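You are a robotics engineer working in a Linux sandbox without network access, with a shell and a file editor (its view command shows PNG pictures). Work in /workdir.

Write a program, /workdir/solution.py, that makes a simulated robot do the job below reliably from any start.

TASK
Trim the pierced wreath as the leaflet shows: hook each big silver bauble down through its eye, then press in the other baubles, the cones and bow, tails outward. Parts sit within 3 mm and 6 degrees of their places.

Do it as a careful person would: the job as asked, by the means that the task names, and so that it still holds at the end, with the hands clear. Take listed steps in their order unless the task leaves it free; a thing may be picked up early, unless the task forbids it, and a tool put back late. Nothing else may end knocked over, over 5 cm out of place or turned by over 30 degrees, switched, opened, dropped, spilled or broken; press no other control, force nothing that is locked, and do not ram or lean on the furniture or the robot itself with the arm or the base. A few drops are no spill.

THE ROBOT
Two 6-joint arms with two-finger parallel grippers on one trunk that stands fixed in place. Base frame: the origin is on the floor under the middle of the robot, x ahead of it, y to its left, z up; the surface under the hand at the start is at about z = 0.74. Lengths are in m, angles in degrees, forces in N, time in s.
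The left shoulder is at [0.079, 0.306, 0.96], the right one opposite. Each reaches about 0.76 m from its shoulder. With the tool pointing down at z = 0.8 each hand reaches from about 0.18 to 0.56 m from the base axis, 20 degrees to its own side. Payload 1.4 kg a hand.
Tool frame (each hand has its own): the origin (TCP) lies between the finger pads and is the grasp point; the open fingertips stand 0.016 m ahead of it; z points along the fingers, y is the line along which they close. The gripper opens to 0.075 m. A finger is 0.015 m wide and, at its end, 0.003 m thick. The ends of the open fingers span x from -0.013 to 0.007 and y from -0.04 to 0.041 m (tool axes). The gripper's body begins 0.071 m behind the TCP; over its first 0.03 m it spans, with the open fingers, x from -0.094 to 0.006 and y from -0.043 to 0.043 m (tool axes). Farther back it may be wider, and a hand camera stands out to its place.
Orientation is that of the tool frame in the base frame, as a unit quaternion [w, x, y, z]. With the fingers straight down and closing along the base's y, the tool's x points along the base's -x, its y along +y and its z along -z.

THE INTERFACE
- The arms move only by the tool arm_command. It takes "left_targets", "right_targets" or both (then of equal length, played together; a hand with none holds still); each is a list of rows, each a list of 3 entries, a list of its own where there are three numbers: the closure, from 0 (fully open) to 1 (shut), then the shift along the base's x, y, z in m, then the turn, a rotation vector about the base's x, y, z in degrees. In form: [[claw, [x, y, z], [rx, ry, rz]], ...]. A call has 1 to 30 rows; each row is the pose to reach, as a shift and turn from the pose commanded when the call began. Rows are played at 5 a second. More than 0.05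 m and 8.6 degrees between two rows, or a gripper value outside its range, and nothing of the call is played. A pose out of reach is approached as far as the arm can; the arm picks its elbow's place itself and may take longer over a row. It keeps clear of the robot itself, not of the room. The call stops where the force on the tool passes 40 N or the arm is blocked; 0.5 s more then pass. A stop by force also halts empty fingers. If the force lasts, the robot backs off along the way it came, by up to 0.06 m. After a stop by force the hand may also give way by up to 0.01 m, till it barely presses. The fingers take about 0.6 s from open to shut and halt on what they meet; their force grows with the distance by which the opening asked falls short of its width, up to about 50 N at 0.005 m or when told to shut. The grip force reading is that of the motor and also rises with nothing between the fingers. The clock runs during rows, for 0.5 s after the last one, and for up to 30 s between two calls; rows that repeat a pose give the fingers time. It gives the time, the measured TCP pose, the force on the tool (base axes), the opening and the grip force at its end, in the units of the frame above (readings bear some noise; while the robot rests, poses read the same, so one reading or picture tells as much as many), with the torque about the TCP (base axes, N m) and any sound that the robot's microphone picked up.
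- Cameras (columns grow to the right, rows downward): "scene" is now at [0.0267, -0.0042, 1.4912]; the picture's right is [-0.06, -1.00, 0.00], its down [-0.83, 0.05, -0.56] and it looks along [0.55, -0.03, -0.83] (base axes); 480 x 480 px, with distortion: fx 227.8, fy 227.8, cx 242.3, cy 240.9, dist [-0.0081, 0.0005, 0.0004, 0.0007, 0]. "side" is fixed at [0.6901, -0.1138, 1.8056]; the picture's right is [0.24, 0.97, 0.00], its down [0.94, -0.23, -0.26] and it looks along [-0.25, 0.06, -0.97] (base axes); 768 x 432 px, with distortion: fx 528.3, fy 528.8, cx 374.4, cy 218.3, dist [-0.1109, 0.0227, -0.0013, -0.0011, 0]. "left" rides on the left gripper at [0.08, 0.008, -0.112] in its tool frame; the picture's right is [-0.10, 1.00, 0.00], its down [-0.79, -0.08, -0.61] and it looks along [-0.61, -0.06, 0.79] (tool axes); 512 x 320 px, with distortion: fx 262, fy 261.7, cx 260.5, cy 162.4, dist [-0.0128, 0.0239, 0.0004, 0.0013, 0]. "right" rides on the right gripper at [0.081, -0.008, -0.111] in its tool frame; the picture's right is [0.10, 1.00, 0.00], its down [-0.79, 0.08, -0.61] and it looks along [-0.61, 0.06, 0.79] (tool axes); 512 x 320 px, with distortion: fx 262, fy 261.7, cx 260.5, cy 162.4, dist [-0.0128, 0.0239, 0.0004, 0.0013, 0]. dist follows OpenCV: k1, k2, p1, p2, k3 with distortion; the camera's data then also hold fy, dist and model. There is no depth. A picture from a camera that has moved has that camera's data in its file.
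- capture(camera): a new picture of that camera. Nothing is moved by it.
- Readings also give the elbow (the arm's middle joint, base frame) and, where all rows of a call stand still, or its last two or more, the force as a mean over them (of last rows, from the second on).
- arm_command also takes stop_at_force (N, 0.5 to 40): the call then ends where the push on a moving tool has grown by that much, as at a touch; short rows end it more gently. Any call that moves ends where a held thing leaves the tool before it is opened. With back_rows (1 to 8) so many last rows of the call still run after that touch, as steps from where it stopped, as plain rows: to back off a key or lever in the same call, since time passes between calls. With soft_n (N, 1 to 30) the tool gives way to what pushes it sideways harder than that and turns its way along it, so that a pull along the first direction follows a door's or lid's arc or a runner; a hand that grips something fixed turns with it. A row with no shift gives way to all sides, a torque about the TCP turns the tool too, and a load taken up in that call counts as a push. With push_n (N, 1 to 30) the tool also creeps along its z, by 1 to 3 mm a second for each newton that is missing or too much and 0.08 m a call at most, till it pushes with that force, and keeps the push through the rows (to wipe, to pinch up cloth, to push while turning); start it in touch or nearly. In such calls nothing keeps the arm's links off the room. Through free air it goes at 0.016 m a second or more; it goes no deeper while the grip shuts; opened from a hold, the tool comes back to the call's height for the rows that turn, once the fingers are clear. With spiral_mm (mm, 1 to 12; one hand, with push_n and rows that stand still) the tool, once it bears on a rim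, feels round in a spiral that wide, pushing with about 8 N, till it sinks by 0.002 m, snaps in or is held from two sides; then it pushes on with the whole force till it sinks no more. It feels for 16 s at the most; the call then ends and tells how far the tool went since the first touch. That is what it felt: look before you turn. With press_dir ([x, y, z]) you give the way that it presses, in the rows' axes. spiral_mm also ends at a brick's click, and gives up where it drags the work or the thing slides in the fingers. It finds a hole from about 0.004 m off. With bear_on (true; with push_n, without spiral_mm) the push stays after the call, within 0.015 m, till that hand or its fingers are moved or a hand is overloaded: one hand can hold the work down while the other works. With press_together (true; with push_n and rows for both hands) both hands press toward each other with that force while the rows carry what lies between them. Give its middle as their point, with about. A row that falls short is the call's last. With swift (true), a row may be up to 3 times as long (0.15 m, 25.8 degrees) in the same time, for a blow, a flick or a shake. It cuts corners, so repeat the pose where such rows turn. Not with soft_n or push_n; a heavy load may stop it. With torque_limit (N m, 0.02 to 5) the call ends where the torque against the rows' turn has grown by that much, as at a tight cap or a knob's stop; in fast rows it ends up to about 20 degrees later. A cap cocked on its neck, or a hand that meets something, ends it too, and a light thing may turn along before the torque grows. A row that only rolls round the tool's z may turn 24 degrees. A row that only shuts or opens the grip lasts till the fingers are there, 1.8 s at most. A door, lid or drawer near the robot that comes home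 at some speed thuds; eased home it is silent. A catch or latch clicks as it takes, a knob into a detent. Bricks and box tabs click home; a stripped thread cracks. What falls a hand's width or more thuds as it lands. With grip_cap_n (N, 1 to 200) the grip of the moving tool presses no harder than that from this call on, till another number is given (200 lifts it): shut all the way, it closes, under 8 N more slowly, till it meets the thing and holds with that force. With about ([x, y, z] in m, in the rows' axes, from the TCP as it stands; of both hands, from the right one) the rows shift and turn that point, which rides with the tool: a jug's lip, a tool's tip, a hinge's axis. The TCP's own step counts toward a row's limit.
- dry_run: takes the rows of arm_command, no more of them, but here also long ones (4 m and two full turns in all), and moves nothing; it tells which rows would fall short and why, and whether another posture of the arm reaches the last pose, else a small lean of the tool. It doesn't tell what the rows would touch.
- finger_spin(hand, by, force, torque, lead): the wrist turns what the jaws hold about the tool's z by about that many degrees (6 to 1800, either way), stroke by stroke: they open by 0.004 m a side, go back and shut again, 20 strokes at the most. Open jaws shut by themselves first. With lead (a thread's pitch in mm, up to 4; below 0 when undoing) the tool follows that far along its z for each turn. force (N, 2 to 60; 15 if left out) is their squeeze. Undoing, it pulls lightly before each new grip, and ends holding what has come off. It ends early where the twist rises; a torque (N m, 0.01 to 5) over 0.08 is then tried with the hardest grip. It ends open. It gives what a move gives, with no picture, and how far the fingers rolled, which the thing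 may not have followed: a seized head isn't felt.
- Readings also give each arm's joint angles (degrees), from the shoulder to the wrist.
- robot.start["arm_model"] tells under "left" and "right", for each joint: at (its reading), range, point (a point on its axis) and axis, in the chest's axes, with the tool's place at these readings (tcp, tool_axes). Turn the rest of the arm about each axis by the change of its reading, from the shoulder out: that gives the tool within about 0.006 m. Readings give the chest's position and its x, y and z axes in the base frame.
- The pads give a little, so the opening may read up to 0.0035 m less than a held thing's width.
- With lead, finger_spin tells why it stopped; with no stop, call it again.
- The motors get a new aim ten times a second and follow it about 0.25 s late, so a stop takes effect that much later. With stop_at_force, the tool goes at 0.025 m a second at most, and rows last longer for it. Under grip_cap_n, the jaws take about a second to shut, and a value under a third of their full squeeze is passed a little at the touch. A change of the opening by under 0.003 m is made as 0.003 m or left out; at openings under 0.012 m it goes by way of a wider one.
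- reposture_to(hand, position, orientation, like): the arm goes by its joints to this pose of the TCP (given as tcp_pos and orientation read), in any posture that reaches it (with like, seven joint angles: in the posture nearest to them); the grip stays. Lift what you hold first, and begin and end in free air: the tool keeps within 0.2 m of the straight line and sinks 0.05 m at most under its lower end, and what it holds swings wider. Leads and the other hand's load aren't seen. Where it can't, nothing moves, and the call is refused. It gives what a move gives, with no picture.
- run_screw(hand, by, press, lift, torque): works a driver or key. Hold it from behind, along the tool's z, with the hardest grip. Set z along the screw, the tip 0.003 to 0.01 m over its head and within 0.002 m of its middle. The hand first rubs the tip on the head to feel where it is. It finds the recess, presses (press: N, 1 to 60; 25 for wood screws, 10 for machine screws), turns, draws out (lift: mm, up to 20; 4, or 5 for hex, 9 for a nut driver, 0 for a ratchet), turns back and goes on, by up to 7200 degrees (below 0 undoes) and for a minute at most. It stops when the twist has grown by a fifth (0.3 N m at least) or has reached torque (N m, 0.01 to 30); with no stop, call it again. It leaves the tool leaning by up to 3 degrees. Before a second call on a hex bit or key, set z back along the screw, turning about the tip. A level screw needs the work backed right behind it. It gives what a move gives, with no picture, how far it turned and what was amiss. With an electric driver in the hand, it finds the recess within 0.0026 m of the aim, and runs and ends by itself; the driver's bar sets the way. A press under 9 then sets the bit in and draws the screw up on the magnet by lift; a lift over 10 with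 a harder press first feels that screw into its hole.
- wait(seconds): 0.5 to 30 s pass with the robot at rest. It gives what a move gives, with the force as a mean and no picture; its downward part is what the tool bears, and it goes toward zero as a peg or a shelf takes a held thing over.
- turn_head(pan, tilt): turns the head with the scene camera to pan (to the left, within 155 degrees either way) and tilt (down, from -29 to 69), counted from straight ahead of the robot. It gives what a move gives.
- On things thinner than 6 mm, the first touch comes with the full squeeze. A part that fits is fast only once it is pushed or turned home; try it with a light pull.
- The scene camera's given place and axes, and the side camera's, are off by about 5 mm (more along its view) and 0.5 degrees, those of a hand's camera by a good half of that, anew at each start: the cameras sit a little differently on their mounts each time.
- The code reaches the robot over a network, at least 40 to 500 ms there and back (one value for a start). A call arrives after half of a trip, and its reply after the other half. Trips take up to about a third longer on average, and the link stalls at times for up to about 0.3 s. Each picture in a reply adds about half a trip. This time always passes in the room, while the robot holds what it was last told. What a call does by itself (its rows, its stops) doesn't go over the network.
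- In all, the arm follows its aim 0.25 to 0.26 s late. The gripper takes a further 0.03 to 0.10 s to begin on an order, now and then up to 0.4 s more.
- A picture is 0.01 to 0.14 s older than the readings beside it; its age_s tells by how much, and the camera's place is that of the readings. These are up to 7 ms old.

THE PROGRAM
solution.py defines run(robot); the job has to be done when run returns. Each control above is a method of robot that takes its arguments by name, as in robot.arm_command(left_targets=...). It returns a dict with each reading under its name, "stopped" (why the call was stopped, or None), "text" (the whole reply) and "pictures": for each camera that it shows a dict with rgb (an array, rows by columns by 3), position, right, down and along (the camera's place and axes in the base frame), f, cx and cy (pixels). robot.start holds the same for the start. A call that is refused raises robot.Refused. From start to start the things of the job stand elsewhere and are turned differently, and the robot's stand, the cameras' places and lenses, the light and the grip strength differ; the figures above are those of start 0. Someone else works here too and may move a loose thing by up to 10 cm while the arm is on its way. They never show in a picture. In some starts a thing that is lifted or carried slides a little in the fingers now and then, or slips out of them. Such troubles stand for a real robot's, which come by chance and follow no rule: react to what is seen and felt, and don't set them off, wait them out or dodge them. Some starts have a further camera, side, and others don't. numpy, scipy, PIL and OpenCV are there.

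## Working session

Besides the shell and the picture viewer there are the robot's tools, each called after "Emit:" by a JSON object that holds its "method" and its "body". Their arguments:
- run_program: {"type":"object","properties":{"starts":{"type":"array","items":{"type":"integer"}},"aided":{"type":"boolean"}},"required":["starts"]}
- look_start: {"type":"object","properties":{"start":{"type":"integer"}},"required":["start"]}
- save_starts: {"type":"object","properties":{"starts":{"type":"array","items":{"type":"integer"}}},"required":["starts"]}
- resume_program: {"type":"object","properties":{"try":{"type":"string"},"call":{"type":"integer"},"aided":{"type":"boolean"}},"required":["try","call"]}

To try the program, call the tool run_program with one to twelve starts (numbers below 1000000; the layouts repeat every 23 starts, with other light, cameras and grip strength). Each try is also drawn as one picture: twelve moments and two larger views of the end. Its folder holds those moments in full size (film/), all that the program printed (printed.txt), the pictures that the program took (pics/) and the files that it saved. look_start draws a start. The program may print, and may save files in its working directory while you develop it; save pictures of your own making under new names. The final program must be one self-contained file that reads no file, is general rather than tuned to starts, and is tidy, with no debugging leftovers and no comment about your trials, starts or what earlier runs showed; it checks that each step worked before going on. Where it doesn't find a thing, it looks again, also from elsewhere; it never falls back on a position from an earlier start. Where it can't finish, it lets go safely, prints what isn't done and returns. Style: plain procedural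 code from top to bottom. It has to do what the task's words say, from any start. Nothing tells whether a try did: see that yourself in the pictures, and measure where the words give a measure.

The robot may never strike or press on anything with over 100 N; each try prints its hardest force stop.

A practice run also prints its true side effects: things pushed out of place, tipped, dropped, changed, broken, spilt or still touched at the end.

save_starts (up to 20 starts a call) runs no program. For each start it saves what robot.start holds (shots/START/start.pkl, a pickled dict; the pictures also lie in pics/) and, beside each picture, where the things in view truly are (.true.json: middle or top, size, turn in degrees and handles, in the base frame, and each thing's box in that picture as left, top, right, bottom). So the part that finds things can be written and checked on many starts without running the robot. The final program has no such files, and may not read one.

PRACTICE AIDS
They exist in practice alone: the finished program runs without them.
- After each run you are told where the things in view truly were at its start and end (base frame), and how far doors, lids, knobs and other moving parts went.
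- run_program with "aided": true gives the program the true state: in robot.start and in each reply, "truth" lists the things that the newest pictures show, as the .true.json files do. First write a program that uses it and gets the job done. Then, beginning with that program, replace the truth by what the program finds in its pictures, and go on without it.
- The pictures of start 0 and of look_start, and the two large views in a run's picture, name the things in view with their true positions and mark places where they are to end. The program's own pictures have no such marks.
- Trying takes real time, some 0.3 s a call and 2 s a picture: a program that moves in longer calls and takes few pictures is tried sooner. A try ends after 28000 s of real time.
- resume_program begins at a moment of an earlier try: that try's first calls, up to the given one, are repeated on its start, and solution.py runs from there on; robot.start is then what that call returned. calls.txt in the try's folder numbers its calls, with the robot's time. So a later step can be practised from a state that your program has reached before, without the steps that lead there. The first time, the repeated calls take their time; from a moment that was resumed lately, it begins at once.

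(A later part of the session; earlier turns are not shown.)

```bash
cd /workdir && cat src/d_shapes.py src/e_fit.py src/f_find.py
```

```text
# ---------------------------------------------------------------- the parts' shapes, in mm and upright as they end

def globe(count):
    k = np.arange(count) + 0.5
    z = 1 - 2 * k / count
    return polar(np.sqrt(1 - z * z), k * np.pi * (3 - np.sqrt(5)), z)


def lathe(profile, count=24):
    return np.vstack([polar(radius, np.arange(count) * 2 * np.pi / count, z) for radius, z in profile])


def rounded_box(half, radius):
    return np.sign(globe(150)) * (np.array(half) - radius) + globe(150) * radius


def beads(start, end, count, radius):
    return np.c_[np.linspace(start, end, count), np.full(count, radius)]


def in_metres(kind, materials, importance, probes, solids, wires=(), **lengths):
    """A shape: convex solids and thin wires with their materials, probes of its colours and spheres that fill it."""
    return Record(kind=kind, materials=materials, importance=np.array(importance),
                  probes=[(name, np.array(points) * MM, weight) for name, points, weight in probes],
                  solids=[solid * MM for solid in solids], wires=[wire * MM for wire in wires],
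                  **{name: np.array(length) * MM for name, length in lengths.items()})


def small_bauble(kind, radius):
    return in_metres(kind, [kind] * 2, [0.2, 1], [(kind, np.linspace([0, 0, -25], [0, 0, -31], 4), 1)],
                     [globe(800) * radius, lathe([(5.1, -19), (5.1, -30.8)])], radius=radius, core=23.5,
                     marks=[[0, 0, -31]], root=[0, 0, -24], spheres=[[0, 0, 0, 21], [0, 0, -22, 5], [0, 0, -26.5, 5.4]])


def big_bauble():
    eye, arc = turn(1, 114 * DEG), np.linspace(0.5, 2 * np.pi - 0.5, 24)
    ring = carry(eye, np.c_[0 * arc, 5.44 * np.sin(arc), 40.8 - 5.44 * np.cos(arc)])
    cap = carry(eye, np.linspace([0, 0, 32], [0, 0, 36], 3))
    return in_metres("silver", ["silver", "silver", "wire"], [0.1, 0.5, 1], [("wire", np.vstack([ring[::2], cap]), 1)],
                     [globe(800) * 28.45, carry(eye, lathe([(4.7, 28), (4.7, 34.9)]))], [ring], radius=28.45, core=31,
                     marks=ring[[12]], root=cap[0], spheres=np.vstack([[0, 0, 0, 28.5], [28, 0, -12.5, 5],
                                                          np.c_[ring[::3], np.full(8, 0.8)]]))


def hook():
    legs = [np.linspace([-9, 0, -3], [-9, 0, -37], 18), np.linspace([9, 0, -3], [9, 0, -15.5], 9)]
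    corners = np.array([[x, 0, z] for x in (-1, 1) for z in (-1, 1)])
    return in_metres("hook", ["bead", "wire", "wire"], [0.5, 1, 1],
                     [("bead", corners * 4.7, 0.7), ("wire", legs[0][3::2], 1), ("wire", legs[1][3::2], 0.4)],
                     [rounded_box([6.15, 3.95, 6.15], 1.7)], legs, radius=0, core=8, marks=[legs[0][-1], legs[1][-1]],
                     root=legs[0][5],
                     spheres=np.vstack([np.c_[corners * 2.4, np.full(4, 4)], beads(*legs[0][[0, -1]], 10, 0.7),
                                        beads(*legs[1][[0, -1]], 4, 0.7)]))


def stem(top, end):
    return lathe([(2.1, top), (2.1, end + 1.3), (1.1, end)], 12)


def cone():
    body = lathe([(8.9, -15), (12.3, -10), (13.5, -4), (13.3, 3), (11.6, 10), (8.3, 17), (5, 22), (1.5, 25)])
    return in_metres("cone", ["cone", "stem"], [0.3, 1],
                     [("cone", lathe([(7, -12), (10, 0), (7, 12), (1, 21)], 5), 1),
                      ("stem", np.linspace([0, 0, -18], [0, 0, -34], 6), 1)],
                     [body, stem(-15, -34.8)], radius=0, core=13, marks=[[0, 0, -35]], root=[0, 0, -20],
                     spheres=np.vstack([[[0, 0, -3, 13], [0, 0, 4, 12.5], [0, 0, 13, 9.5], [0, 0, 20, 5]],
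                                        beads([0, 0, -18], [0, 0, -32.7], 5, 2.1)]))


def bow():
    """The tails point along x; the knot with its stem lies 8 mm behind the middle."""
    def mirrored(points):
        return np.vstack([points, np.array(points) * [1, -1, 1, 1][:len(points[0])]])

    loop = np.array([[-7, 8.6, 6.6], [-19.2, 14.4, 6.6], [4.7, 25.7, 11.1], [-24.3, 25.9, 11.1], [6.5, 35.1, 9.1],
                     [-28.9, 35.3, 9.1], [7, 36.2, 0.2], [-29.3, 37.6, 0.2], [5.2, 31.8, -6.8], [-26.3, 31.7, -6.8],
                     [0.6, 5.5, -2.3], [-16.2, 5.8, -2.3]])
    inner = np.array([[-3.9, 0.2, -5], [44, 14, -5.8], [32.8, 22, -5.8], [-1.2, 7.5, -5]])
    outer = np.array([[1.6, 14.8, -5], [36, 34.2, -5.8], [32.8, 22, -5.8], [-1.2, 7.5, -5]])
    ribbon = mirrored([[-8, 0, 0], [-11, 20, 4], [-2, 33, 5], [-21, 30, 5], [10, 8, -5], [24, 14, -5], [40, 15, -5],
                       [35, 27, -5]])
    gaps = mirrored([[38, 0, -5], [54, 18, -5], [28, 42, -5], [-10, 48, 0], [-40, 28, 0], [-32, 0, 0]])
    spheres = mirrored([[-11, 0, 0, 7], [-5, 0, 0, 7], [-9, 13, -1, 5.5], [-6, 21, 1, 7], [-14, 21, 1, 7],
                        [-2, 30, 2, 8.5], [-20, 30, 2, 8.5], [8, 11, -6.5, 1.5], [16, 17, -6.5, 2], [24, 11, -6.5, 2],
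                        [26, 23, -6.5, 2], [42, 15, -6.5, 2], [35, 32, -6.5, 2]])
    return in_metres("bow", ["bow", "stem"] + ["bow"] * 6, [1] * 8,
                     [("bow", ribbon, 2), ("bow", gaps, -1), ("stem", np.linspace([-8, 0, -13], [-8, 0, -27], 4), 0.3)],
                     [rounded_box([9.9, 7, 7], 3) - [8, 0, 0], stem(-6, -31.7) - [8, 0, 0]]
                     + [piece * [1, side, 1] for side in (1, -1) for piece in (loop, inner, outer)], radius=0, core=32,
                     marks=[[-8, 0, -31], [44, 0, 0]], root=[-8, 0, -16],
                     spheres=np.vstack([spheres, beads([-8, 0, -12], [-8, 0, -29.6], 5, 2.1)]))


SHAPES = {shape.kind: shape for shape in (big_bauble(), hook(), small_bauble("red", 20.3), small_bauble("gold", 20.9),
                                          cone(), bow())}


# ---------------------------------------------------------------- fitting shapes to pictures

VIEW_NOISE = np.array([0.7, 0.7, 0.4])
DIMPLE_HEIGHT = 0.7905


def between(value, low, high):
    return np.clip((value - low) / (high - low), 0, 1)


def cue(view, name):
    """How much each pixel looks like one of the parts' materials, from 0 to 1."""
    if name not in view.cues:
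        R, G, B = np.log(cv2.GaussianBlur(view.rgb, (0, 0), 0.7)).transpose(2, 0, 1)
        light = cv2.GaussianBlur(np.log(view.rgb.mean(2)), (0, 0), 0.6)
        if name == "wire":
            box = np.ones((5, 5), np.uint8)
            ridges = [cv2.morphologyEx(light, way, box) for way in (cv2.MORPH_TOPHAT, cv2.MORPH_BLACKHAT)]
            likeness = between(np.maximum(*ridges), 0.05, 0.2)
        elif name == "cone":
            rough = np.clip(np.abs(light - cv2.GaussianBlur(light, (0, 0), 1.8)) * 2000, 0, 255).astype(np.uint8)
            likeness = (between(cv2.medianBlur(rough, 5) / 2000, 0.007, 0.025) * between(light, 5.2, 4.7)
                        * between(R - G, 0.19, 0.29) * between(R - G, 0.7, 0.55) * between(R + B - 2 * G, -0.25, -0.1))
        else:
            likeness = {"red": between(R + B - 2 * G, 0.25, 0.9),
                        "bow": between(R + B - 2 * G, 0.18, 0.4),
                        "gold": between(G - B, 0.4, 0.58) * between(R - G, 0.08, 0.16) * between(R - G, 0.7, 0.55),
                        "bead": between(B - R, 0.2, 0.55),
                        "stem": between(G - 0.85 * R - 0.15 * B, -0.04, 0.08),
                        "silver": between(B - R, -0.35, -0.15) * between(light, 4.3, 4.8)}[name]
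        view.cues[name] = (likeness * view.free).astype(np.float32)
    return view.cues[name]


def unhidden(eye, points, parts=()):
    """Whether none of the given parts' spheres and no fixed thing stands between the eye and each point."""
    steps = np.array([1, 5, 10, 16, 24, 34, 48, 70, 100, 140])[:, None] * MM
    on_the_way = points[..., None, :] + unit(eye - points)[..., None, :] * steps
    return distance_to_room(on_the_way.reshape(-1, 3), parts, MM).reshape(on_the_way.shape[:-1]).min(-1) > 0


def outline(shape, view, T):
    """Points on the outline of a shape at the pose T, their normals in the picture and their pieces' numbers."""
    hulls, rows = [], []
    for piece in shape.solids:
        pixels = project(view, carry(T, piece))
        ring = cv2.convexHull(pixels.astype(np.float32), returnPoints=False)[:, 0]
        ring = np.r_[ring, ring[0]]
        sides = np.diff(pixels[ring], axis=0)
        normals, run = unit(sides)[:, ::-1] * [1, -1], np.r_[0, np.cumsum(norm(sides))]
        at = np.arange(1, run[-1], max(2, run[-1] / 80))
        side = np.searchsorted(run, at) - 1
        share = ((at - run[side]) / norm(sides)[side])[:, None]
        rows.append((piece[ring[side]] * (1 - share) + piece[ring[side + 1]] * share, normals[side]))
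        hulls.append((normals, (normals * pixels[ring[:-1]]).sum(1)))
    for wire in shape.wires:
        rows.append((wire, unit(np.gradient(project(view, carry(T, wire)), axis=0))[:, ::-1] * [1, -1]))
    points, normals = (np.concatenate(column) for column in zip(*rows))
    pieces = np.repeat(np.arange(len(rows)), [len(row[0]) for row in rows])
    pixels, outer = project(view, carry(T, points)), np.ones(len(points), bool)
    for k, (sides, limits) in enumerate(hulls):
        outer &= (pieces == k) | ((pixels @ sides.T - limits).max(1) > 1.2)
    return points[outer], normals[outer], pieces[outer]


def find_edges(part, view, T, reach):
    """Match the visible outline of a part at the pose T to edges and thin lines in the picture."""
    shape = part.shape
    points, normals, pieces = outline(shape, view, T)
    if len(points):
        shown = seen(view, carry(T, points)) & unhidden(view.pose[:3, 3], carry(T, points), part_spheres(part))
        points, normals, pieces = points[shown], normals[shown], pieces[shown]
    if len(points) < 8:
        return None
    pixels = project(view, carry(T, points))
    slide, inside, outside, middle = edge_profiles(view.rgb, pixels, normals, reach + 1.5)
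    light = middle.mean((1, 2))[:, None]
    strength = norm(inside - outside)[:, 3:-3] / light / 1.7
    merit = np.minimum(strength, 0.12 + 0.2 * strength) / 0.15
    for name in set(shape.materials) - {"silver", "wire"}:
        own = np.array(shape.materials)[pieces] == name
        if own.any():
            _, within, beyond, _ = edge_profiles(cue(view, name), pixels[own], normals[own], reach + 1.5)
            merit[own] *= np.clip(2 * (within[:, 2:-4] - beyond[:, 4:-2]), 0.05, 1)
    wire = pieces >= len(shape.solids)
    before, after, on = inside[wire, :-6], outside[wire, 6:], middle[wire, 3:-3]
    strength[wire] = (norm(2 * on - before - after) - 0.8 * norm(before - after)) / light[wire] / 3.4
    merit[wire] = np.clip(strength[wire], 0, 0.1 + 0.2 * strength[wire]) / 0.1
    slide = slide[3:-3]
    offset, _, merit = strongest(slide, strength, merit * np.exp(-0.5 * (slide / reach) ** 2))
    return Record(view=view, points=points, normals=normals, pieces=pieces, trust=np.minimum(merit, 1),
                  found=pixels + normals * offset[:, None])


def edge_misses(edges, T):
    return ((project(edges.view, carry(T, edges.points)) - edges.found) * edges.normals).sum(-1)


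def fit_part(part, views, T, stiffness, reaches=(8, 5, 3, 2, 2), prior=None):
    """Refine a part's pose on its outline in the views, in each of which it may be shifted or swollen a little."""
    prior, count = T if prior is None else prior, len(part.shape.materials)
    for reach in reaches:
        matches = [edges for view in views if (edges := find_edges(part, view, T, reach))]
        slips = np.zeros((len(matches), 3))
        for _ in range(3):
            normal, gradient, couplings = stiffness.copy(), stiffness @ difference(T, prior), []
            for edges, slip in zip(matches, slips):
                misses = edge_misses(edges, nudged(T, SMALL_STEPS))
                J = np.c_[(misses[1:] - misses[0]).T / 1e-5, edges.normals, edges.pieces < len(part.shape.solids)]
                edges.miss = misses[0] + J[:, 6:] @ slip
                weighted = J.T * edges.trust / (1 + (2.5 * edges.miss / reach) ** 2)
                H, g = weighted @ J, weighted @ misses[0]
                own = np.linalg.inv(H[6:, 6:] + np.diag((VIEW_NOISE * [edges.view.slack, edges.view.slack, 1]) ** -2))
                normal += H[:6, :6] - H[:6, 6:] @ own @ H[6:, :6]
                gradient += g[:6] - H[:6, 6:] @ own @ g[6:]
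                couplings.append((own, H[6:, :6], g[6:]))
            step = -np.linalg.solve(normal, gradient)
            T, slips = nudged(T, step), [-own @ (g + H @ step) for own, H, g in couplings]
    met, expected = np.zeros((2, count))
    for edges in matches:
        edges.met = (edges.trust > 0.2) & (np.abs(edges.miss) < 1.2)
        met += np.bincount(edges.pieces, edges.met, count)
        expected += np.bincount(edges.pieces, minlength=count)
    return Record(pose=T, covariance=np.linalg.inv(normal), met=met, expected=expected, matches=matches, slips=slips)


def probe_merit(shape, views, T):
    """How well the colours agree with the shape at each of the poses T."""
    merit = np.zeros(len(T))
    for view in views:
        centres = project(view, T[:, None, :3, 3])
        radius = shape.core * view.focal[0] / norm(T[0, :3, 3] - view.pose[:3, 3])
        for name, points, weight in shape.probes:
            pixels = project(view, carry(T, points))
            likeness = cv2.GaussianBlur(cv2.dilate(cue(view, name), np.ones((1 + 2 * (name == "wire"),) * 2)), (0, 0), 1)
            counted = norm(pixels - centres) > radius if norm(points).min() > shape.core else 1
            merit += weight * (sample(likeness - 0.3 * view.free, pixels) * counted).mean(1)
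    heights = carry(T, shape.spheres[:, :3])[..., 2] - shape.spheres[:, 3]
    return merit / len(views) - np.maximum(TABLE - 0.002 - heights.min(1), 0) / 0.02 - heights[:, -1] / 0.3


def likely_poses(shape, views, centre, spread):
    """A few distinct poses near a centre that agree best with the colours in the views."""
    T = pose(centre + random.normal(size=(12000, 3)) * spread / 2, Rotation.random(12000, random).as_matrix())
    merit = probe_merit(shape, views, T)
    for keep, angle in ((150, 14), (80, 10), (40, 7), (20, 5), (12, 3), (6, 0)):
        marks, chosen = carry(T, shape.marks), []
        for i in np.argsort(-merit)[:600]:
            if len(chosen) < keep and (norm(marks[chosen] - marks[i]).max(-1, initial=0) > 0.006).all():
                chosen.append(i)
        T = T[chosen]
        if not angle:
            return T
        steps = random.normal(size=(len(T), 2400 // keep, 6)) * np.repeat([spread * angle / 14, angle * DEG], 3)
        trials = nudged(T[:, None], steps * (np.arange(steps.shape[1]) > 0)[:, None])
        merits = probe_merit(shape, views, trials.reshape(-1, 4, 4)).reshape(len(T), -1)
        T, merit = trials[np.arange(len(T)), merits.argmax(1)], merits.max(1)


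def votes(shape, views, centres):
    """How well a blob of the shape's colour and size shows at each centre, over the views that can see it."""
    around = polar(1, np.arange(8) * np.pi / 4)[:, :2]
    total, count = np.zeros((2, len(centres)))
    for view in views:
        pixels, distance = project(view, centres), norm(centres - view.pose[:3, 3])
        shown = seen(view, centres)
        if shown.any():
            shown[shown] = unhidden(view.pose[:3, 3], centres[shown] + UP * shape.core / 2)
        offsets = around * (shape.core * view.focal[0] / distance)[:, None, None]
        likeness = cv2.GaussianBlur(cue(view, shape.materials[0]), (0, 0), 1.5)
        inner, middle, outer = (sample(likeness, pixels[:, None] + k * offsets).mean(1) for k in (0.3, 0.65, 1.5))
        weight = shown * np.minimum(0.3 / distance, 1.5) ** 2
        total, count = total + weight * ((inner + middle) / 2 - 0.7 * outer), count + weight
    return total / (count + 0.3)


def grid(low, high, cell):
    return np.stack(np.meshgrid(*map(np.arange, low, high, [cell] * 3), indexing="ij"), -1).reshape(-1, 3)


def spring(shift, angle):
    return np.diag(np.r_[np.ones(3) * shift, np.ones(3) * angle] ** -2.0)


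def edge_field(view):
    """The direction of the edges in a picture, as the cosine and sine of twice their normal's angle."""
    if "edges" not in view.cues:
        image = cv2.GaussianBlur(np.log(view.rgb), (0, 0), 0.8)
        dx, dy = (cv2.Sobel(image, -1, *order, scale=0.125) for order in ((1, 0), (0, 1)))
        xx, yy, xy = (cv2.GaussianBlur(product.mean(2), (0, 0), 0.7) for product in (dx * dx, dy * dy, dx * dy))
        view.cues["edges"] = np.dstack([xx - yy, 2 * xy]) * (view.free / (xx + yy + 0.012 ** 2))[..., None]
    return view.cues["edges"]


def rim_votes(shape, views, centres):
    """How well the rim of a ball shows around each of a set of centres."""
    total = np.zeros(len(centres))
    for view in views:
        pixels = project(view, ball_rims(view.pose[:3, 3], centres, shape.radius))
        x, y = unit(np.roll(pixels, 1, 1) - np.roll(pixels, -1, 1)).transpose(2, 0, 1)
        total += (sample(edge_field(view), pixels) * np.dstack([y * y - x * x, -2 * x * y])).sum(-1).mean(1)
    return total / len(views)


def search_part(part, views, centre):
    """The best fit of a part that lies near a centre, turned any way."""
    shape = part.shape
    if shape.kind == "silver":
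        centres = np.vstack([grid(np.r_[centre[:2] - 0.034, z], np.r_[centre[:2] + 0.034, z + MM], 1.5 * MM)
                             for z in (TABLE + shape.radius, DIMPLE_HEIGHT)])
        centre = centres[(rim_votes(shape, views, centres) + 0.3 * votes(shape, views, centres)).argmax()]
    else:
        centres = grid(centre - 0.024, centre + 0.024, 0.004)
        centre = centres[votes(shape, views, centres).argmax()]
        if shape.radius:
            centres = grid(centre - 0.012, centre + 0.012, 1.5 * MM)
            centre = centres[rim_votes(shape, views, centres).argmax()]
    return fit_any_way(part, views, centre)


def merit_of(shape, fit):
    return (fit.met - 0.4 * fit.expected) @ shape.importance


def buried(shape, T):
    """How many of a shape's spheres lie inside the wreath but in none of its holes."""
    local = carry(inverse(world.wreath) @ T, shape.spheres[:, :3])
    bores, angles = np.array([(BORES[kind], angle * DEG) for kind, angle in PLACES]).T
    in_hole = (norm((local[:, None] - polar(HOLE_CIRCLE, angles))[..., :2]) < bores + 3 * MM).any(1)
    return ((local[:, 2] < -3 * MM) & (np.abs(norm(local[:, :2]) - HOLE_CIRCLE) < 0.022) & ~in_hole).sum()


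def fit_any_way(part, views, centre):
    shape, loose = part.shape, partial(fit_part, part, views, stiffness=spring(0.005, 0.2), reaches=(5, 3, 2))
    starts = likely_poses(shape, views, centre, 0 if shape.radius else shape.core / 4)
    fits = [loose(T) for T in (pose(centre, part.pose[:3, :3]), *starts)]
    if shape.kind == "silver":
        level = [pose(centre) @ turn(2, heading(carry(T, shape.marks)[0] - centre)) for T in starts[:3]]
        fits = [loose(T, stiffness=spring(0.005, [2 * DEG, 2 * DEG, 0.2])) for T in level] + fits
    if shape.kind == "hook":
        fits += [loose(pose(centre) @ turn(2, spin * DEG) @ lie) for spin in (0, 30, 60) for lie in (turn(0, 90 * DEG), np.eye(4))]
        bead = max(fits, key=lambda fit: fit.met[0] - 0.4 * fit.expected[0]).pose
        fits += [loose(bead @ turn(1, quarter * DEG) @ turn(2, flip * DEG)) for quarter in (0, 90, 180, 270) for flip in (0, 180)]
    fits.insert(0, fit_part(part, views, part.pose, spring(0.003, 0.05)))
    return fits[np.argmax([merit_of(shape, fit) - 4 * buried(shape, fit.pose) - min(2 * rank, 6)
                           for rank, fit in enumerate(fits)])]


# ---------------------------------------------------------------- finding the parts

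def blob_rays(shape, view):
    """Rays through the spots in a picture that look most like the shape."""
    likeness = cue(view, shape.materials[0])
    size = shape.core * view.focal[0] / (view.pose[2, 3] - TABLE) * 0.45
    blobs = cv2.GaussianBlur(likeness, (0, 0), size) - 0.8 * cv2.GaussianBlur(likeness, (0, 0), 2 * size)
    peaks = np.argwhere((blobs == cv2.dilate(blobs, np.ones((9, 9)))) & (blobs > 0.06))
    peaks = peaks[np.argsort(-blobs[tuple(peaks.T)])[:8]]
    return rays(view, peaks[:, ::-1]) if len(peaks) else np.zeros((0, 3))


def likely_centres(shape, views):
    """Distinct points over the table at which the views agree on a blob like the shape, and their votes."""
    heights, centres = TABLE + shape.core / 2 + np.arange(0, 0.065, 0.004), []
    for view in views:
        sight = blob_rays(shape, view)
        sight = sight[sight[:, 2] < -0.3]
        centres += list((view.pose[:3, 3] + sight * (heights[:, None, None] - view.pose[2, 3]) / sight[:, 2:]).reshape(-1, 3))
    centres = np.array(centres).reshape(-1, 3)
    centres = centres[(np.abs(centres - world.wreath[:3, 3]) < [0.36, 0.58, 1]).all(1)]
    above = np.minimum(distance_to_room(centres, [], 0.1), centres[:, 2] - TABLE)
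    centres = centres[(above > shape.core / 3 - 0.004) & (above < 0.04)]
    merit, chosen = votes(shape, views, centres), []
    for i in np.argsort(-merit):
        if merit[i] > 0.08 and (norm(centres[chosen, :2] - centres[i, :2]) > shape.core + 0.012).all():
            chosen.append(i)
    return centres[chosen], merit[chosen]


def best_views(views, centre, count=4):
    """The nearest views that show a point."""
    views = [view for view in views if seen(view, centre[None])[0]
             and unhidden(view.pose[:3, 3], centre[None] + 0.01 * UP)[0]]
    return sorted(views, key=lambda view: norm(view.pose[:3, 3] - centre))[:count]


def new_part(kind, T):
    return Record(kind=kind, shape=SHAPES[kind], pose=T, holder=None, in_hand=None, views=[], place=None, presses=0,
                  snapped=False, doubted=False, failures=0, strokes=0)


def part_at(place):
    return next((part for part in world.parts if part.place == place), None)


def share_met(fit):
    """How much of a part's outline was found where the fit has it."""
    return fit.met.sum() / (fit.expected.sum() + 20)


def missing(kind):
    return sum(place == kind for place, _ in PLACES) - sum(part.kind == kind for part in world.parts)


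def is_new(part):
    return all(norm(part.pose[:3, 3] - other.pose[:3, 3]) > 0.4 * (part.shape.core + other.shape.core) + 0.008
               for other in world.parts if other is not part and not other.holder)


def find_parts(views):
    """Add the missing parts that the views show clearly; gives those that they only hint at, likeliest first."""
    doubtful = []
    for kind in ("red", "gold", "bow", "silver", "cone", "hook"):
        found = []
        for centre, vote in zip(*likely_centres(SHAPES[kind], views)) if missing(kind) else ():
            part = new_part(kind, pose(centre))
            if len(found) < missing(kind) + 4 and is_new(part) and (near := best_views(views, centre)):
                fit = search_part(part, near, centre)
                part.pose = fit.pose
                found.append((share_met(fit) + vote / 2, part))
        for merit, part in sorted(found, key=lambda pair: -pair[0]):
            print("  candidate", kind, part.pose[:3, 3] * 1e3, "%.2f" % merit, missing(kind), is_new(part))  #D
            if missing(kind) and is_new(part):
                (world.parts if merit > CLEAR.get(kind, 0.9) else doubtful).append(part)
    return doubtful


CLEAR = {"silver": 1.02, "hook": 0.85}


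def look_closely(part):
    """A picture of a part from near by and from a side from which it has not been seen yet."""
    centre, shape, choices = part.pose[:3, 3], part.shape, []
    marks = carry(part.pose, np.vstack([shape.marks * 0.9, [0, 0, 0]])) + 0.004 * UP
    own, others = placed(part.pose, shape.spheres[shape.spheres[:, 3] > 0.01]), part_spheres(part)
    for arm in world.arms.values():
        q, cameras = standpoints(arm, centre, 0.12 + 3 * shape.core, 0.4, 55 * DEG)
        eyes = cameras[:, :3, 3]
        merit = -norm(eyes - centre) / 0.05 - 1.5 * is_parked(arm)
        if part.views:
            earlier = unit(np.array([view.pose[:3, 3] for view in part.views]) - centre)
            merit += 4 * np.minimum(norm(unit(eyes - centre)[:, None] - earlier).min(1), 0.6)
        best = safe_ones(arm, q, merit, 60)
        shown = [(unhidden(eye, marks, others) & in_sight(eye, marks, own)).mean() for eye in eyes[best]]
        if len(best):
            choices.append((arm, q[best], merit[best] + 4 * np.array(shown)))
    for arm, q, merit in sorted(choices, key=lambda choice: -choice[2].max()):
        try:
            make_way(arm, q[merit.argmax()])
            part.views = part.views[-3:] + [look_from_best(arm, q, merit)]
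        except Trouble as trouble:
            print(trouble)
            continue
        if is_on_wreath(part.pose):
            register(part.views[-1])
        return
    raise Trouble(f"the {part.kind} part cannot be looked at")


def settled(shape, T):
    """A fitted pose laid exactly on the table or a board, where it nearly is so."""
    if shape.kind == "hook" and abs(T[2, 1]) > np.cos(12 * DEG):
        T = nudged(T, np.r_[0, 0, 0, np.cross(T[:3, 1] * np.sign(T[2, 1]), UP)])
    spheres = placed(T, shape.spheres)
    gap = (spheres[:, 2] - spheres[:, 3]).min() - support(T[None, :3, 3])[0][0]
    return shifted(T, -gap * UP) if abs(gap) < 2.5 * MM else T


def examine(part):
    """Look at a part till its pose is certain; tells whether it is there at all."""
    part.views = []
    look_closely(part)
    for count in range(2, 6):
        look_closely(part)
        fit = search_part(part, part.views, part.pose[:3, 3])
        telling = fit.met[part.shape.importance == 1].sum()
        print("  examine", part.kind, fit.pose[:3, 3] * 1e3, "z", fit.pose[:3, 2], fit.met, fit.expected, dev_truth(part))  #D
        if share_met(fit) < 0.45:
            if count > 2:
                dev_mark("lost", part, fit.pose)  #D
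                return False
            continue
        part.pose = settled(part.shape, fit.pose)
        if part.kind in ("red", "gold") and telling < 12 and fit.pose[2, 3] > BOARD_TOP + 0.015 and count > 2:
            part.pose = pose(fit.pose[:3, 3])
            break
        if part.kind == "cone" and share_met(fit) > 0.55 and fit.pose[2, 2] > 0.95 and not fit.expected[1]:
            break
        if share_met(fit) > 0.6 and telling >= 20 and telling > 0.5 * fit.expected[part.shape.importance == 1].sum():
            break
    return share_met(fit) >= 0.45


def check_neighbours(part):
    """Make sure in the close pictures of a part that the loose parts around it are still where they were."""
    for other in list(world.parts):
        if other is not part and other.place is None and not other.holder and norm(other.pose[:3, 3] - part.pose[:3, 3]) < 0.15:
            fit = fit_part(other, part.views, other.pose, spring(0.002, 0.05), (5, 3, 2))
            if len(fit.matches) > 1 and share_met(fit) > 0.6:
                other.pose = fit.pose
            elif fit.expected.sum() > 100 and share_met(fit) < 0.25:
                print("  neighbour gone", other.kind, other.pose[:3, 3], fit.met, fit.expected)  #D
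                forget(other)
    find_parts(part.views)


def adopt_parts(views, most):
    """Add the missing parts that the views show, with a close look at some of those that they only hint at."""
    for part in find_parts(views)[:most]:
        if missing(part.kind) and is_new(part) and examine(part) and is_new(part):
            world.parts.append(part)


def forget(part):
    world.parts = [other for other in world.parts if other is not part]


def search_table(arms):
    """Survey the table on the given arms' sides, find the boards and then all parts that are missing."""
    views = []
    for arm in world.arms.values():
        park(arm)
    overview = look()
    for arm in arms:
        own = survey(arm)
        find_board(arm.name, [overview] + own)
        views += own
        park(arm)
    world.floor = TABLE
    adopt_parts(views, 12)
```

```bash
cd /workdir && ls runs/043_start0 | head -60; cat mont.py; sed -n '/def dev_truth/,$p' core.py | head -80; cat rec.py
```

```text
calls.txt
ck_132.pkl
ck_163.pkl
ck_194.pkl
ck_256.pkl
ck_279.pkl
ck_305.pkl
ck_327.pkl
ck_358.pkl
ck_366.pkl
ck_393.pkl
ck_42.pkl
ck_428.pkl
ck_467.pkl
ck_485.pkl
ck_531.pkl
ck_75.pkl
d_0008_seen_silver.pkl
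d_0026_hand_silver.pkl
d_0046_seen_silver.pkl
d_0064_pass_silver.pkl
d_0089_hand_silver.pkl
d_0101_hand_silver.pkl
d_0112_hand_silver.pkl
d_0118_hand_silver.pkl
d_0139_seen_silver.pkl
d_0154_pass_silver.pkl
d_0172_hand_silver.pkl
d_0198_seen_silver.pkl
d_0224_hand_silver.pkl
d_0233_hand_silver.pkl
d_0241_hand_silver.pkl
d_0255_hand_silver.pkl
d_0267_hand_silver.pkl
d_0283_seen_silver.pkl
d_0304_pass_silver.pkl
d_0313_pass_silver.pkl
d_0337_pass_silver.pkl
d_0375_pass_silver.pkl
d_0413_seen_silver.pkl
d_0446_seen_silver.pkl
d_0474_pass_silver.pkl
d_0500_hand_silver.pkl
d_0542_seen_silver.pkl
film
film.png
log.txt
m_0008_seen_silver.png
m_0026_hand_silver.png
m_0046_seen_silver.png
m_0064_pass_silver.png
m_0089_hand_silver.png
m_0101_hand_silver.png
m_0112_hand_silver.png
m_0118_hand_silver.png
m_0139_seen_silver.png
m_0154_pass_silver.png
m_0172_hand_silver.png
m_0198_seen_silver.png
m_0224_hand_silver.png
import sys,glob,cv2,numpy as np
d=sys.argv[1]; pats=sys.argv[2:] or ['']
fs=sorted({f for p in pats for f in glob.glob(f'/workdir/runs/{d}/m_*{p}*.png')})
ims=[]
for f in fs:
    im=cv2.imread(f)
    for k in range(im.shape[1]//260):
        t=im[:,260*k:260*k+260].copy(); cv2.putText(t,f.split('/m_')[1][:-4]+' %d'%k,(3,12),0,.42,(0,255,255),1,cv2.LINE_AA); ims.append(t)
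W=6
while len(ims)%W: ims.append(ims[0]*0)
cv2.imwrite('/workdir/v/a.png',np.vstack([np.hstack(ims[i:i+W]) for i in range(0,len(ims),W)]))
def dev_truth(part):
    T=[t for t in getattr(world.robot,'truth',None) or [] if KIND.get(t['name'])==part.kind]
    if not T: return ''
    t=min(T,key=lambda t:norm(np.array(t['centre'])-part.pose[:3,3])); return 'TRUE',t['centre'],round(t['yaw'],1),t['tilt']
def dev_checkpoint():
    import rec,sys
    take_readings(world.robot.wait(seconds=.5)); rec.checkpoint(sys.modules[__name__],'ck_%d.pkl'%world.robot.n,None,0)
def dev_show(arm,t=''):
    print('  ',t,'t=%.0f n=%d'%(world.robot.clock,world.robot.n),'tool',tool_of(arm)[:3,3]*1e3,'F',arm.force,'gap %.1f'%(arm.gap*1e3),world.heard.replace('None','').split())
def dev_mark(name,part,T,extra=None):
    import rec,sys
    if world.robot is None: return
    rec.checkpoint(sys.modules[__name__],'d_%04d_%s_%s.pkl'%(world.robot.n,name,part.kind),(part,T,extra,getattr(world.robot,'truth',None)),part)
    ims=[]
    for v in part.views:
        u=project(v,T[None,:3,3])[0]; r=.055/norm(T[:3,3]-v.pose[:3,3])*v.focal[0]; k=130/r; M=np.array([[k,0,130-k*u[0]],[0,k,130-k*u[1]]])
        c=cv2.warpAffine((255*np.clip((v.rgb-12)/255,0,1)**.8*(.7+.3*v.free[...,None])).astype(np.uint8),M,(260,260),flags=cv2.INTER_CUBIC)
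        p,n,_=outline(part.shape,v,T)
        for x in project(v,carry(T,p))@M[:,:2].T+M[:,2]: cv2.circle(c,tuple(np.round(x*16).astype(int)),8,(0,255,0),-1,cv2.LINE_AA,4)
        ims.append(c)
    cv2.imwrite('m_%04d_%s_%s.png'%(world.robot.n,name,part.kind),np.hstack(ims)[:,:,::-1])
# development wrapper: records every call and reply
import pickle,time,cv2,copy,numpy as np
class TimeUp(Exception): pass
class Rec:
    def __init__(s,robot): s.robot=robot; s.start=robot.start; s.Refused=robot.Refused; s.log=[]; s.truth=robot.start.get('truth'); s.n=0; s.last=robot.start; s.clock=0; s.known=[]; s.limit=1e9
    def __getattr__(s,name):
        f=getattr(s.robot,name)
        def g(**kw):
            s.n+=1; r=f(**kw)
            if r.get('truth'): s.truth=r['truth']; s.watch()
            if s.clock>s.limit: s.limit=1e9; raise TimeUp()
            s.last=r; s.clock=r.get('clock',s.clock)
            return r
        return g
    def watch(s):
        T=s.truth; d=lambda a,b:np.linalg.norm(np.subtract(a['centre'],b['centre']))+1e3*(a['name']!=b['name'])
        K=list(s.known); new=[]
        for t in T:
            k=min(K,key=lambda k:d(k,t),default=None)
            if k is not None and d(k,t)<.0016 and abs(k['tilt']-t['tilt'])<3: K.remove(k)
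            else: new.append(t)
        for t in new:
            k=min(K,key=lambda k:d(k,t),default=None); total={'pierced wreath':1,'velvet bow':1,'stemmed pine cone':2}.get(t['name'],3)
            if k is not None and d(k,t)<10 and (d(k,t)<.02 or sum(x['name']==t['name'] for x in s.known)>=total):
                K.remove(k); s.known.remove(k)
                with open('log.txt','a') as f: print('      MOVED',t['name'].split()[-2:],k['centre'],k['yaw'],k['tilt'],'->',t['centre'],t['yaw'],t['tilt'],'n',s.n,file=f)
            s.known.append(t)
def packview(v):
    d={k:x for k,x in vars(v).items() if k not in('rgb','free','arm') and isinstance(x,(np.ndarray,float,int,str))}
    d['gains']=v.arm.gains if v.arm else np.ones(3,np.float32); d['rgb']=cv2.imencode('.png',np.clip(v.rgb/d['gains']-11.5,0,255).astype(np.uint8))[1]; d['free']=cv2.imencode('.png',v.free.astype(np.uint8))[1]; d['arm']=v.arm.name if v.arm else None
    return d
def unpackview(d,C):
    v=C.Record(**d); v.cues={}; v.rgb=(cv2.imdecode(d['rgb'],1).astype(np.float32)+12)*d.get('gains',np.float32(1)); v.free=cv2.imdecode(d['free'],0).astype(np.float32); v.arm=C.world.arms.get(d['arm']); return v
def checkpoint(C,name,extra=None,only=None):
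    """pickles the world; views are packed, shapes go by name"""
    class P(pickle.Pickler):
        def persistent_id(s,o):
            if isinstance(o,C.Record) and hasattr(o,'rgb'): return ('view',pickle.dumps(packview(o)))
            if isinstance(o,C.Record) and hasattr(o,'solids'): return ('shape',o.kind)
            if o is C.world.robot: return ('robot',0)
    keep=[(p,p.views) for p in C.world.parts if p is not only and p is not getattr(C.world,'current',None)]
    for p,v in keep: p.views=[]
    w=dict(vars(C.world))
    if only is not None: w.pop('surveyed',None)
    with open(name,'wb') as f: P(f).dump((w,C.world.robot.n,extra))
    for p,v in keep: p.views=v
def restore(C,name):
    views=[]
    class U(pickle.Unpickler):
        def persistent_load(s,k):
            if k[0]=='shape': return C.SHAPES[k[1]]
            if k[0]=='robot': return C.world.robot
            d=pickle.loads(k[1]); v=unpackview(d,C); views.append((v,d['arm'])); return v
    w,n,extra=U(open(name,'rb')).load()
    vars(C.world).update(w)
    for v,a in views: v.arm=C.world.arms.get(a)
    if C.world.robot is not None: C.world.robot.n=n
    return extra
```

```bash
cd /workdir && python3 mont.py 043_start0 0026 0046 0089 0139 0198
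```

```text
(no output)
```

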